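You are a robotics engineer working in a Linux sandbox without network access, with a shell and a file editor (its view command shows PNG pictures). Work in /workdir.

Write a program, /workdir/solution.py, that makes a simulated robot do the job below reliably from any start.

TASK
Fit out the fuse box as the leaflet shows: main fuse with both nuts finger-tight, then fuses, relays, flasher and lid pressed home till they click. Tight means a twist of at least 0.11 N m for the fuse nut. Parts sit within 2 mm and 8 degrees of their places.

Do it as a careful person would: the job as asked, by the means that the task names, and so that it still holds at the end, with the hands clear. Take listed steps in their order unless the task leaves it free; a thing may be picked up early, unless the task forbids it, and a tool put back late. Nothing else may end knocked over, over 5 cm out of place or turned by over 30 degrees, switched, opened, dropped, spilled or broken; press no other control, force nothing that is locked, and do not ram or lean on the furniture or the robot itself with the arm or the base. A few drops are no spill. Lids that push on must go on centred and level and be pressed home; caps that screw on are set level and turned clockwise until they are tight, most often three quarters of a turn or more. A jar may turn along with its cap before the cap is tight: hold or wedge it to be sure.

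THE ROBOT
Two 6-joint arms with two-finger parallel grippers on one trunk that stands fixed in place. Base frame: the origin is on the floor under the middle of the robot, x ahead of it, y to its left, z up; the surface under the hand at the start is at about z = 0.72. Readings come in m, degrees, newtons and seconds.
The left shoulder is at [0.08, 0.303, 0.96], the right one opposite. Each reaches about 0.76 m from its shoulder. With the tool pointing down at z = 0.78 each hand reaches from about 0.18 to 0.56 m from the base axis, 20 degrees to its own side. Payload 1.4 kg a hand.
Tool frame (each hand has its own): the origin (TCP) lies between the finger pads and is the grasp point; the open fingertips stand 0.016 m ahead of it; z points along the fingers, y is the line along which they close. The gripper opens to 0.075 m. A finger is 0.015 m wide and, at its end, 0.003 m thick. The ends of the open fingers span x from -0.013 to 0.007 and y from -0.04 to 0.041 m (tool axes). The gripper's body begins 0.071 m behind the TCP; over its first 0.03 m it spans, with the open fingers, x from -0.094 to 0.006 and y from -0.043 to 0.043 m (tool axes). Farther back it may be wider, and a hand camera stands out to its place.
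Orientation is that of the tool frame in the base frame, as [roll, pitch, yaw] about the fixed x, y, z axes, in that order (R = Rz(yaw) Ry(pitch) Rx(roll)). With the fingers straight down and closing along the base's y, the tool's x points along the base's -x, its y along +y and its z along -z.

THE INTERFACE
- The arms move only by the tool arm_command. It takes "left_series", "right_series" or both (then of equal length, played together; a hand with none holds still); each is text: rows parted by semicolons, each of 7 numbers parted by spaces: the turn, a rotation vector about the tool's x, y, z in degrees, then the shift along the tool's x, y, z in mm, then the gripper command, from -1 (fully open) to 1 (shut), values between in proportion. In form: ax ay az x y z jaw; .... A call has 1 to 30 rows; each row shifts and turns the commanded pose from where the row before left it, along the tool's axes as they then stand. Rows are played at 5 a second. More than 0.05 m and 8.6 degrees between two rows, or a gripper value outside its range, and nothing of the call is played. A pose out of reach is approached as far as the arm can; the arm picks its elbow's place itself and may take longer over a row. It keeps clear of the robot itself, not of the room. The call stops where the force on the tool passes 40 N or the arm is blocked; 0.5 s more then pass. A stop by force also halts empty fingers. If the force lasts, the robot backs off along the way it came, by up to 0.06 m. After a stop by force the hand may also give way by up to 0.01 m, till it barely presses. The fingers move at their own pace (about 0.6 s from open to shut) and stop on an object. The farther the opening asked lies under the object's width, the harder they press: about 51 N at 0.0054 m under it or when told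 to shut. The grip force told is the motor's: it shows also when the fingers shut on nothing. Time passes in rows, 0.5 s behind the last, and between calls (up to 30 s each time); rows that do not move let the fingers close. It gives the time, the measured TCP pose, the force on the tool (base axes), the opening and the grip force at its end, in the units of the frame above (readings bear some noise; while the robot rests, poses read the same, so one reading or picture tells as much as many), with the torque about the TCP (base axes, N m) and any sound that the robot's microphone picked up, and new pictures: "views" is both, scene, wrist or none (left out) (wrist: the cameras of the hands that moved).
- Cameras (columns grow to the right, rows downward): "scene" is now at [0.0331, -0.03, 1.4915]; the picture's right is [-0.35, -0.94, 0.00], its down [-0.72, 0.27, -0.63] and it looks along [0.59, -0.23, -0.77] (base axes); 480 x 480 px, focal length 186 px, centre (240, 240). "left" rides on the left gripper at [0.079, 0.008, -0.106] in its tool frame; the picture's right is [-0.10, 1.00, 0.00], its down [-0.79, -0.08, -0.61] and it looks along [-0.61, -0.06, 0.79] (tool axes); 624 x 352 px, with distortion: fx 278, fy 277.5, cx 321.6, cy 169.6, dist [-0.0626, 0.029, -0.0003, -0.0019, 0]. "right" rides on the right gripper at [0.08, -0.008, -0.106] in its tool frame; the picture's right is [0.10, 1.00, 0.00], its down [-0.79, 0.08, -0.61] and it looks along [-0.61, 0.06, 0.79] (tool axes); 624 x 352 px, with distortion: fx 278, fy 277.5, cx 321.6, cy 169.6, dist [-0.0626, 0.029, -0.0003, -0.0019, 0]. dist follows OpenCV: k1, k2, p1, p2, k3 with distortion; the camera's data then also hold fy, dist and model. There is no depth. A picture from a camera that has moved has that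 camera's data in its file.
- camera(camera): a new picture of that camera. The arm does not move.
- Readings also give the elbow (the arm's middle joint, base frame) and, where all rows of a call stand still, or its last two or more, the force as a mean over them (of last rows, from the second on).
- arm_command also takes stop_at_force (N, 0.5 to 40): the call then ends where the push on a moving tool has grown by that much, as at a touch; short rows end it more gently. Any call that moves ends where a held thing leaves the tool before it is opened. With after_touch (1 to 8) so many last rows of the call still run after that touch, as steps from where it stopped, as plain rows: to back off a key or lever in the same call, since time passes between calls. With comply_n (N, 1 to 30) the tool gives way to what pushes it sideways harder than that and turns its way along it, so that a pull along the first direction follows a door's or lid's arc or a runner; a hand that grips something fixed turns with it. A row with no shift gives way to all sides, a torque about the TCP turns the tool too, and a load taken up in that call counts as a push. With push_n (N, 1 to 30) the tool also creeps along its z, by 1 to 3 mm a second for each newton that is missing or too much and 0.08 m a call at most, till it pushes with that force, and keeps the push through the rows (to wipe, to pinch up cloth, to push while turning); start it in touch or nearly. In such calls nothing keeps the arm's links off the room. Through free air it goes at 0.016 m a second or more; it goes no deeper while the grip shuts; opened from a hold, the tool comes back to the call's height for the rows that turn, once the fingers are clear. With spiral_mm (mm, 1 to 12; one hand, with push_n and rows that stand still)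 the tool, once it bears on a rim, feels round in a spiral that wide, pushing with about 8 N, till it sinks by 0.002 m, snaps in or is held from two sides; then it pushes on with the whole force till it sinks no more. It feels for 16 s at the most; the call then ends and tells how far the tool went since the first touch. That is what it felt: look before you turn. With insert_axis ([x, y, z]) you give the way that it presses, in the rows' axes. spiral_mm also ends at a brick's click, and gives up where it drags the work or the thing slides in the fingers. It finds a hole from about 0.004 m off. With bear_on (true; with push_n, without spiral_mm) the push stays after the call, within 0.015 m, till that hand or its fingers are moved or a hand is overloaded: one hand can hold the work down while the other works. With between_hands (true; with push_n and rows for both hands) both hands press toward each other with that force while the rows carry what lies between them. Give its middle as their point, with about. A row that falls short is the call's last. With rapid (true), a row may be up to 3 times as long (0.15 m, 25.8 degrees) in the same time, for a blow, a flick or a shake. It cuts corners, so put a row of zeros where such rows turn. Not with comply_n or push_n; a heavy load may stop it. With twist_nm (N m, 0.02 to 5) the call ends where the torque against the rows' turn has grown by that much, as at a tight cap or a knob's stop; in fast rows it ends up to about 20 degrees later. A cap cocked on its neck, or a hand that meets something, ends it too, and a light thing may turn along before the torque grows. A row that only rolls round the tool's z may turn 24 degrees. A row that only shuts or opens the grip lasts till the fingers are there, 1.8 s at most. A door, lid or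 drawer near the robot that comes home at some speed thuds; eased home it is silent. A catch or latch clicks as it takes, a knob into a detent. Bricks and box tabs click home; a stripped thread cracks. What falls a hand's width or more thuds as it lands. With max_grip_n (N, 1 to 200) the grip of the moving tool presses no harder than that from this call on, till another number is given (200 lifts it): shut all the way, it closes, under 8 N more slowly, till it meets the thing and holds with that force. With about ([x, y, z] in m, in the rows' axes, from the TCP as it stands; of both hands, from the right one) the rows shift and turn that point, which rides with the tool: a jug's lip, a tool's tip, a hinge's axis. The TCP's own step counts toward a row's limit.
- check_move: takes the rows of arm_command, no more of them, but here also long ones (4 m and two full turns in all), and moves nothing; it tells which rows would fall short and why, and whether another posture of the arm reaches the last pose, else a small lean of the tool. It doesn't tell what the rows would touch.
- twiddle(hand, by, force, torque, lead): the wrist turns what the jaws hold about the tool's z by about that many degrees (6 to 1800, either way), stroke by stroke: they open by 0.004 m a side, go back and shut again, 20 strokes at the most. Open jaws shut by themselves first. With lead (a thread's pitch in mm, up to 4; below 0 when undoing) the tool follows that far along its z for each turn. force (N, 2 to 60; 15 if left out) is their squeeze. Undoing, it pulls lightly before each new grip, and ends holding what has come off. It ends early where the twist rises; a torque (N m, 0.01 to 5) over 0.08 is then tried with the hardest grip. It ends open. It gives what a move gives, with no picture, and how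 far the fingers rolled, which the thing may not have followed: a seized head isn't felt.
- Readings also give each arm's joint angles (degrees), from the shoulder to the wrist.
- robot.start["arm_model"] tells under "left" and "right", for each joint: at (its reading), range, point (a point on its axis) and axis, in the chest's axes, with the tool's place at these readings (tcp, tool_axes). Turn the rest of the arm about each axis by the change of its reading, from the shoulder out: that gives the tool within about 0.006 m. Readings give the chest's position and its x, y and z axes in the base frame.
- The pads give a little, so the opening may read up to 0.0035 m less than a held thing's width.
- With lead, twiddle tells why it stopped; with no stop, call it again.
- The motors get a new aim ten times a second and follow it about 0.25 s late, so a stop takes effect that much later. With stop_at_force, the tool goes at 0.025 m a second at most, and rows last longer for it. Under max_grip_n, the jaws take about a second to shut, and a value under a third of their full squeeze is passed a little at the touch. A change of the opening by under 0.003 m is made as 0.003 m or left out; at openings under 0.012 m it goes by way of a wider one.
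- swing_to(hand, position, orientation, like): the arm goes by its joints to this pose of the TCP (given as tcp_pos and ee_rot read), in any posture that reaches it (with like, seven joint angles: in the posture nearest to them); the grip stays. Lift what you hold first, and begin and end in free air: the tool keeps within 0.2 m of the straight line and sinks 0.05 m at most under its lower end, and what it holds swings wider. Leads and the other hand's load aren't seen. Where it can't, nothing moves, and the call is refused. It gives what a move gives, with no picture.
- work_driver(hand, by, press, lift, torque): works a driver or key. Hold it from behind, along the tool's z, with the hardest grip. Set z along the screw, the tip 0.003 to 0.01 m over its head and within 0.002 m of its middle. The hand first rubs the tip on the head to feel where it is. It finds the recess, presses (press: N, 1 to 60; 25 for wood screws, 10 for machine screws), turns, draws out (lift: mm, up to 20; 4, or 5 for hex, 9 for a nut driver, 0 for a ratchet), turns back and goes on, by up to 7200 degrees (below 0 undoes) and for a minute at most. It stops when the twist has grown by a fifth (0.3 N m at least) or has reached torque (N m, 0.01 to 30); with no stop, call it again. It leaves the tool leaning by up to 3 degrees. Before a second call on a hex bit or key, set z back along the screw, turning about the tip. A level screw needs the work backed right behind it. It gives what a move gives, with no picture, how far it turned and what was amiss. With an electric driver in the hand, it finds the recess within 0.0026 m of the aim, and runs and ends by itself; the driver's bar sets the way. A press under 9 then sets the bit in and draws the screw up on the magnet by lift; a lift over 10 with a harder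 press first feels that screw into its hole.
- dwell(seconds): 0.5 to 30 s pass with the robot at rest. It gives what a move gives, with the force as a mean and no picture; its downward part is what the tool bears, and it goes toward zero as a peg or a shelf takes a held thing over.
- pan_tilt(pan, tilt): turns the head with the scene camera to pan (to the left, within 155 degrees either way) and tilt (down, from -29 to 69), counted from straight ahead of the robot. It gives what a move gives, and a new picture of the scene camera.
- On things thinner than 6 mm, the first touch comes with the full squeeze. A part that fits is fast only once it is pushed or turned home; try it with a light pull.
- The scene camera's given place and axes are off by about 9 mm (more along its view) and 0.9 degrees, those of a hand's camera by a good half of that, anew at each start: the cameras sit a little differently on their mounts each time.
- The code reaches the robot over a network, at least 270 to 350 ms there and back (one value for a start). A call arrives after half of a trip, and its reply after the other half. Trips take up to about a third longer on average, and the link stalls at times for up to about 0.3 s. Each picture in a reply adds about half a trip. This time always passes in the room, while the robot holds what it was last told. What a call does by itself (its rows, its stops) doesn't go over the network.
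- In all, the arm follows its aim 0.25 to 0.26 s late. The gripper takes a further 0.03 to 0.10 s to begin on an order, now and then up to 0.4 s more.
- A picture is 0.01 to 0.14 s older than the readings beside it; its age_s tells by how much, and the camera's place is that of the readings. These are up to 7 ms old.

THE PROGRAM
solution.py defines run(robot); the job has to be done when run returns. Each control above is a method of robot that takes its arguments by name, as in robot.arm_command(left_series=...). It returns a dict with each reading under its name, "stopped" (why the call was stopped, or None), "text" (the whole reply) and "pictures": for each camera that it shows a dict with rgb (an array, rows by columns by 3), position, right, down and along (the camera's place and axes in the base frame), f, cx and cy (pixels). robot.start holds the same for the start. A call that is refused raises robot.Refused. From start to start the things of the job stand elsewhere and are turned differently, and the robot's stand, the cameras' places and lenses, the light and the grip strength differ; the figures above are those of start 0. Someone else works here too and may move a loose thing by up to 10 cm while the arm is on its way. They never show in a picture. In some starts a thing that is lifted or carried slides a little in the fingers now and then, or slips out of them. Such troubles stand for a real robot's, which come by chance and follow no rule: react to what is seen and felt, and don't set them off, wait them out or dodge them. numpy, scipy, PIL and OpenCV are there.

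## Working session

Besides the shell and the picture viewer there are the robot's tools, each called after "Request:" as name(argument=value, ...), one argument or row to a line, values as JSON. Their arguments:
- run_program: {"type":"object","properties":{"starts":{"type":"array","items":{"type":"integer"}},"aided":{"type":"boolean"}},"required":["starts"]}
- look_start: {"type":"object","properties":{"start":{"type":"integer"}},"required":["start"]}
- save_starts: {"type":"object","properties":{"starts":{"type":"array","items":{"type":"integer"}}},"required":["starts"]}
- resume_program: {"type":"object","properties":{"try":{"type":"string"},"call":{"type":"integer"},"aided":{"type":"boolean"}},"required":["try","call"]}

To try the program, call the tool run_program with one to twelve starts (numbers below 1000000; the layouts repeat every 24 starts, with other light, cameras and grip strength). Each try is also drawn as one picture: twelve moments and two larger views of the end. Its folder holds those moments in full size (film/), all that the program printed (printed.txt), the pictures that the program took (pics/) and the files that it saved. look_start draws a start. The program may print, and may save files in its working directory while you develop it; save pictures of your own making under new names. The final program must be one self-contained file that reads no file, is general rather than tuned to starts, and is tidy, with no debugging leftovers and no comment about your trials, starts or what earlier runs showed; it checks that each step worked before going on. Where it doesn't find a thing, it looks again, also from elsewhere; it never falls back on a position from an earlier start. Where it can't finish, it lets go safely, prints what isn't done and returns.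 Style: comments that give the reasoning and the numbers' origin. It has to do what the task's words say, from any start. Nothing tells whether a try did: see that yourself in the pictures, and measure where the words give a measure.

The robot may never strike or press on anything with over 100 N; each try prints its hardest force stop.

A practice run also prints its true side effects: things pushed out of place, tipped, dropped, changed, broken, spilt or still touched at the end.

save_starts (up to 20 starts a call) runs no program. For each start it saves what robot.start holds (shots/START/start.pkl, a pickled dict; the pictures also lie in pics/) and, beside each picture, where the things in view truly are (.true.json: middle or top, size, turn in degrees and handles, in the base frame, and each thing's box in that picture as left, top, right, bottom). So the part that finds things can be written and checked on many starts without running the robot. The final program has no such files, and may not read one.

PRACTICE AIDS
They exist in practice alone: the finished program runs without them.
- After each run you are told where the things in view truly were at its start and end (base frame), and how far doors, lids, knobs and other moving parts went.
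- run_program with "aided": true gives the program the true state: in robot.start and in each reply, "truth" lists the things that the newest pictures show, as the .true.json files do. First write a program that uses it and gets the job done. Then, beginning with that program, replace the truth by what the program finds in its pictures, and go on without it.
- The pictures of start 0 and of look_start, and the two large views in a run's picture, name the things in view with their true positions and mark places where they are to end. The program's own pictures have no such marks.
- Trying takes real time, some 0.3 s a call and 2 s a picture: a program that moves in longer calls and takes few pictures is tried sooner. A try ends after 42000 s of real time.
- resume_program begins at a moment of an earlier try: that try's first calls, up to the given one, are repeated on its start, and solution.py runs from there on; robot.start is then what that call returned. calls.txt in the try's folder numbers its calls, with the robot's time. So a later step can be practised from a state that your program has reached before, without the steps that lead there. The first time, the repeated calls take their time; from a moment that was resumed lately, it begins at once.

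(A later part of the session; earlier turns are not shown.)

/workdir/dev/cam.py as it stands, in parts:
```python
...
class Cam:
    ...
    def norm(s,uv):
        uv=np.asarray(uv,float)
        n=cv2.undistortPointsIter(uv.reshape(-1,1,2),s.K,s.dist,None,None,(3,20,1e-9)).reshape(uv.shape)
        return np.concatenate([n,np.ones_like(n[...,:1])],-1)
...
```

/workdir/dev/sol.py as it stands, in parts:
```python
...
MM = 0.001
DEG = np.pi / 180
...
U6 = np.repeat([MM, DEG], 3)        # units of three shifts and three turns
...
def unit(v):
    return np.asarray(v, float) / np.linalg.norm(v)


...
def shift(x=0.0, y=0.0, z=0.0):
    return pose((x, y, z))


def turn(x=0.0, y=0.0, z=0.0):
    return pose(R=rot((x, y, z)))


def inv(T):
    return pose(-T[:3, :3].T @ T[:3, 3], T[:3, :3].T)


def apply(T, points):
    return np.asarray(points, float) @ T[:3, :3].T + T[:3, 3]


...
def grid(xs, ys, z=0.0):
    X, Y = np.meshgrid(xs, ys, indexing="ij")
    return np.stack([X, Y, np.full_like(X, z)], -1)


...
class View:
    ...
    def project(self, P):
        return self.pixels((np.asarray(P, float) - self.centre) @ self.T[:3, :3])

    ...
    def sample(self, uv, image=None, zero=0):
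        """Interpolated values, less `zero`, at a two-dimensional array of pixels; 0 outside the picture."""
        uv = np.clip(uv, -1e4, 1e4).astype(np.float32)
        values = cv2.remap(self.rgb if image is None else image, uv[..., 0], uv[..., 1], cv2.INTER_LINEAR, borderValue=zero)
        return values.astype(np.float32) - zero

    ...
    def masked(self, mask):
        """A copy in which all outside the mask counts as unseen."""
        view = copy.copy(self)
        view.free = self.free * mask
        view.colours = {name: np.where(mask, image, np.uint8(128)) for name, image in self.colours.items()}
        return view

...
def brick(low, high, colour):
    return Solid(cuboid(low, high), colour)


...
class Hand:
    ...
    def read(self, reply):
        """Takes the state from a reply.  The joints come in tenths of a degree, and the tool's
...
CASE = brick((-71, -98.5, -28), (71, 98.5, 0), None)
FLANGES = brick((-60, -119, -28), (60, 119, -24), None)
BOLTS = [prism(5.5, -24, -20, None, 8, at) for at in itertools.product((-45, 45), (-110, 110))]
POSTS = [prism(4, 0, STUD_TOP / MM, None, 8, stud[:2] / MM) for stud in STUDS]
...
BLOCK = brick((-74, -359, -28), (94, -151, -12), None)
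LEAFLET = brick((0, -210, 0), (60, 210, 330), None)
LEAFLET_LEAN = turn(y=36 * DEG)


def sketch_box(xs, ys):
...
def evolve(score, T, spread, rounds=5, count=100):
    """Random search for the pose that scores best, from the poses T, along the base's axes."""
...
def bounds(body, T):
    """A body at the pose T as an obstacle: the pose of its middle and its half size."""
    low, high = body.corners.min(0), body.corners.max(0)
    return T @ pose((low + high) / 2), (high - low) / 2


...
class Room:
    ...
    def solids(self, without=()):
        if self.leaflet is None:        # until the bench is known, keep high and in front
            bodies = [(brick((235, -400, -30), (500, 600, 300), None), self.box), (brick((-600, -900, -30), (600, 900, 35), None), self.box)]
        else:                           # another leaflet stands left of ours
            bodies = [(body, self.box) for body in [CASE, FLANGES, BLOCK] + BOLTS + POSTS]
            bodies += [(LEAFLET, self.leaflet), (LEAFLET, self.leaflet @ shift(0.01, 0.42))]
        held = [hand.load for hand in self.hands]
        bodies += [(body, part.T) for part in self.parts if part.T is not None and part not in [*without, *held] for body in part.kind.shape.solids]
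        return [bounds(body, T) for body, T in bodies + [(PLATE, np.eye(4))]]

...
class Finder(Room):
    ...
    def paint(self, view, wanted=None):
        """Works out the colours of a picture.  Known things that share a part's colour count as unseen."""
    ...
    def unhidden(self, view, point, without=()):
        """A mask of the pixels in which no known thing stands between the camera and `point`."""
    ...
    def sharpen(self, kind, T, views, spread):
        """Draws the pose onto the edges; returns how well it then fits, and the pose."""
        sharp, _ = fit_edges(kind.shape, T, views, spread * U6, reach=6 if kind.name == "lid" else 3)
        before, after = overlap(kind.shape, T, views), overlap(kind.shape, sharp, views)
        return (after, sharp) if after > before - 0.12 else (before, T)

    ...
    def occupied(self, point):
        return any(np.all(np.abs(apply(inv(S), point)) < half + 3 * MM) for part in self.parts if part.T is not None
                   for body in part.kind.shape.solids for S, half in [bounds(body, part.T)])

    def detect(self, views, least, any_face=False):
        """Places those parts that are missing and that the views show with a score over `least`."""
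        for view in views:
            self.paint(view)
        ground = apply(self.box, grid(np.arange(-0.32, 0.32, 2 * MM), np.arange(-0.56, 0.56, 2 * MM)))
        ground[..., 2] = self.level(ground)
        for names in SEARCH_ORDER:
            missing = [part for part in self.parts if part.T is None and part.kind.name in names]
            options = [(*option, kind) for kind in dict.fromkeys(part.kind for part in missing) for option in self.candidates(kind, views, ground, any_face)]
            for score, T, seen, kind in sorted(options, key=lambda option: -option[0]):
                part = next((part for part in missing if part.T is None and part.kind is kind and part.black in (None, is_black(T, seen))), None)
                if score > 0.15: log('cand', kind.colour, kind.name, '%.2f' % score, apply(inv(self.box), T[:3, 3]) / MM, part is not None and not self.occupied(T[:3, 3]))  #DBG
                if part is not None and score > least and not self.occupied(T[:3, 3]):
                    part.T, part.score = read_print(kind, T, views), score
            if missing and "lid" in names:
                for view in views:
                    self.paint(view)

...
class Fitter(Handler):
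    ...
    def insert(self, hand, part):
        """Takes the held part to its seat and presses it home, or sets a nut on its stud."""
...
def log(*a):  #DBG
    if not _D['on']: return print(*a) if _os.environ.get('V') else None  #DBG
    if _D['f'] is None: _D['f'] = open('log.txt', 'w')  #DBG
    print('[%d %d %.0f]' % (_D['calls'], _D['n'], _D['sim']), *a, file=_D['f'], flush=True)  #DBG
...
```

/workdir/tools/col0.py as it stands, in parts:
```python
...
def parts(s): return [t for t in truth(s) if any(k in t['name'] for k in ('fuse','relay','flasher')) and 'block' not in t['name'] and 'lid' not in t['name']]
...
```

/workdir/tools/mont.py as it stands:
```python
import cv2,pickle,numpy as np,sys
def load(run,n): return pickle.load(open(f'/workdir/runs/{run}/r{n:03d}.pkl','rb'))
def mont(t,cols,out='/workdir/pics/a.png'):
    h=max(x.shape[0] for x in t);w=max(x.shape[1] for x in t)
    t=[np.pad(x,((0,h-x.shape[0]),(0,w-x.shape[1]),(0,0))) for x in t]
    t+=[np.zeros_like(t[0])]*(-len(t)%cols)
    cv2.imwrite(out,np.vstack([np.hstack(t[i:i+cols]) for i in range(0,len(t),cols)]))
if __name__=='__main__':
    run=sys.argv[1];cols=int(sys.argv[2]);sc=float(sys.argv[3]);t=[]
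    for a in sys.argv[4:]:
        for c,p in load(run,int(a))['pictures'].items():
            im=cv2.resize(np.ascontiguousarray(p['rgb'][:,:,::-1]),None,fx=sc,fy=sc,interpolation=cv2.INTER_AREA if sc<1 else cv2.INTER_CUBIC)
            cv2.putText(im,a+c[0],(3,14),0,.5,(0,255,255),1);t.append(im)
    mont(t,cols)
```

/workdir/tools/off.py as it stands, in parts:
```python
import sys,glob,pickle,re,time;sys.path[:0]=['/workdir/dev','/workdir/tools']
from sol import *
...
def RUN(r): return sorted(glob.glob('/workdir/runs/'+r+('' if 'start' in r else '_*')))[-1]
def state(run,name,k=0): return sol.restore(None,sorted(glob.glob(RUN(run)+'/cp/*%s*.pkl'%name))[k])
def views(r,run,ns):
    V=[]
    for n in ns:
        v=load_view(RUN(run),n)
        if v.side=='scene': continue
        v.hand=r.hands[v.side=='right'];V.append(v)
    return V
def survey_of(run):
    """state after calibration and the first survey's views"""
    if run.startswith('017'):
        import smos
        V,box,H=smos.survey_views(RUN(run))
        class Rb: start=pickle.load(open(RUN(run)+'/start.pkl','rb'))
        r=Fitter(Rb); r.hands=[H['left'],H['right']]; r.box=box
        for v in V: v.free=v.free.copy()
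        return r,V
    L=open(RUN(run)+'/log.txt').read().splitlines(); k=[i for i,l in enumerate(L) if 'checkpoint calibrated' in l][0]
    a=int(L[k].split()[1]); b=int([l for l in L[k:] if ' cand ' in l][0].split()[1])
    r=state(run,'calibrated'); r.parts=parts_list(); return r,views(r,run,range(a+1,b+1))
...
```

View /workdir/pics/a.png

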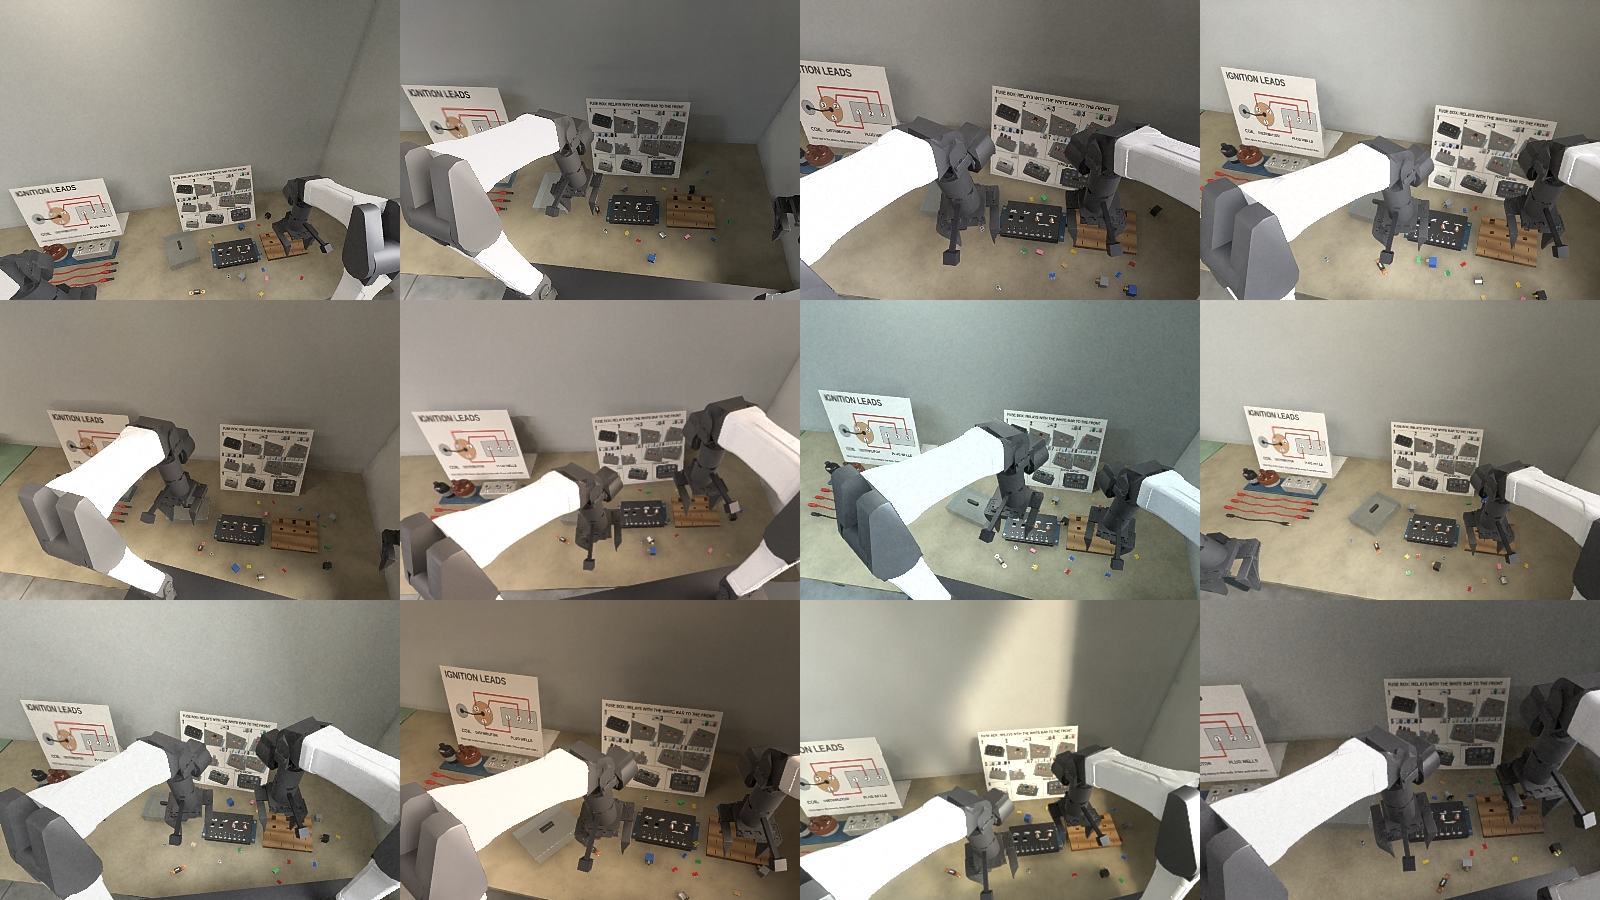

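```bash
cd /workdir && tools/ed <<'E'
sub('s3','''LEAFLET_LEAN = turn(y=36 * DEG)
''','''LEAFLET_LEAN = turn(y=36 * DEG)
NEIGHBOUR = brick((-100, 530, -28), (400, 1000, 50), None)        # the things of another job
''')
sub('s5','[CASE, FLANGES, BLOCK] + BOLTS','[CASE, FLANGES, BLOCK, NEIGHBOUR] + BOLTS','shift(0.01, 0.42)','shift(0.0, 0.74)')
sub('s6','np.arange(-0.56, 0.56, 2 * MM)','np.arange(-0.6, 0.52, 2 * MM)','''        return any(np.all(np.abs(apply(inv(S), point)) < half + 3 * MM) for part in self.parts if part.T is not None
                   for body in part.kind.shape.solids for S, half in [bounds(body, part.T)])
''','''        bodies = [bounds(body, part.T) for part in self.parts if part.T is not None for body in part.kind.shape.solids]
        return any(np.all(np.abs(apply(inv(S), point)) < half + 3 * MM) for S, half in bodies + [bounds(post, self.box) for post in POSTS])
''')
E
cat > /tmp/c1.py <<'E'
import sys;sys.path.insert(0,'/workdir/tools')
from off import *
t=[]
steps = np.arange(-18, 19) * 0.5 * MM
def stat(g):
    g=np.log(cv2.blur(g.astype(np.float32),(15,1))+8)[:,16:21]; g=cv2.blur(g,(1,4))
    return np.max([np.minimum(g[c-7],g[c+7])-(g[c-1]+g[c+1])/2 for c in range(15,22)])
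for run in ['031_start4','031_start13','031_start15','031_start22']:
    r=state(run,'found'); L=open(RUN(run)+'/log.txt').read().splitlines(); n=int([l for l in L if 'checkpoint found' in l][0].split()[1])
    V=views(r,run,range(26,min(n,80)+1))
    for p in r.parts[3:5]:
        for sign in (1,-1):
            rows=[]
            for v in V:
                c=apply(p.T,(0,0,sign*.011)); ray=v.centre-c; sl=sign*unit(ray)@p.T[:3,2]; uv=v.project(c)
                if sl>.25 and ray@v.T[:3,2]<0 and v.sample(uv[None,None],v.free)[0,0]>0: rows.append((sl/np.linalg.norm(ray),v))
            rows.sort(key=lambda x:-x[0])
            for k in range(4):
                im=np.zeros((111,111,3),np.uint8)
                if k<len(rows):
                    q,v=rows[k]; r.paint(v,p); m=v.masked(r.unhidden(v,p.T[:3,3],[p])); T=evolve(functools.partial(agreement,p.kind.shape,views=[m]),p.T[None],np.array([1.5,1.5,0,0,0,3])*U6); s,T=r.sharpen(p.kind,T,[m],[2,2,.3,.3,.3,3])
                    g=v.sample(v.project(apply(T,grid(steps,steps,sign*.011)))); im=cv2.resize(g[:,:,::-1].astype(np.uint8),(111,111))
                    cv2.putText(im,'%.1f %.2f'%(q,stat(g.max(-1))),(2,12),0,.42,(255,255,255)); cv2.putText(im,'%.2f'%s,(2,108),0,.42,(255,255,255))
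                t.append(im)
mont(t,16)
E
OMP_NUM_THREADS=1 python3 /tmp/c1.py
```

```text
(no output)
```

```bash
cd /workdir; wc -l src/*; ls dev tools runs | head -120
```

```text
    55 src/dbg.py
   193 src/s1_geom.py
    74 src/s1h_shape.py
   356 src/s2_arm.py
   144 src/s3_box.py
   146 src/s3k_kinds.py
    49 src/s4_cal.py
   208 src/s4v_vision.py
   203 src/s5_room.py
   220 src/s6_find.py
   191 src/s7_plan.py
   139 src/s8_work.py
   161 src/s9_fit.py
  2139 total
dev:
__pycache__
ba0.pkl
ba1.pkl
ba2.pkl
boxes.pkl
cam.py
e1.py
e10.py
e11.py
e12.py
e2.py
e3.py
e4.py
e5.py
e6.py
e7.py
e8.py
e9.py
extra3.json
fing.pkl
found10.pkl
found11.pkl
found13.pkl
found14.pkl
found15.pkl
found16.pkl
found18.pkl
found19.pkl
found20.pkl
found22.pkl
found23.pkl
found3.pkl
found4.pkl
found7.pkl
found9.pkl
kin.py
km.pkl
mos.npy
sol.py
truth_mine.pkl
x0.py
x1.py

runs:
002_start1
004_start0
005_start0
006_start0
007_start0
008_start0
009_start0
010_start0
011_start0
011_start12
012_start12
013_start18
014_start18
015_start0
016_start0
017_start10
017_start11
017_start14
017_start16
017_start18
017_start19
017_start2
017_start20
017_start23
017_start3
017_start7
017_start9
018_start3
019_start3
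020_start3
021_start3
022_start3
023_start3
024_start3
025_start3
026_start3
027_start3
028_start3
029_start3
030_start10
030_start16
030_start19
031_start13
031_start15
031_start22
031_start4

tools:
ba0.py
ba1.py
ba2.py
boxes.py
build
cal0.py
cal1.py
cal2.py
col0.py
cp
dims.py
ed
fing0.py
fing1.py
km0.py
km1.py
km2.py
km3.py
km4.py
km5.py
km6.py
km7.py
km8.py
last
layouts.py
mont.py
mos.py
```

View /workdir/pics/a.png

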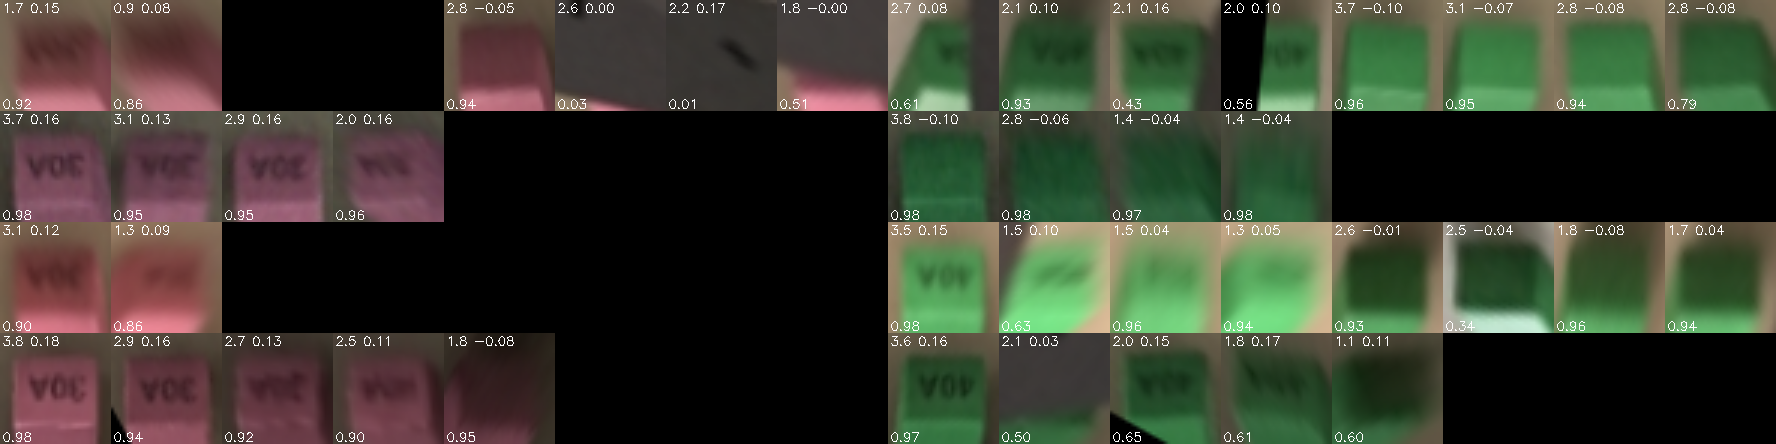

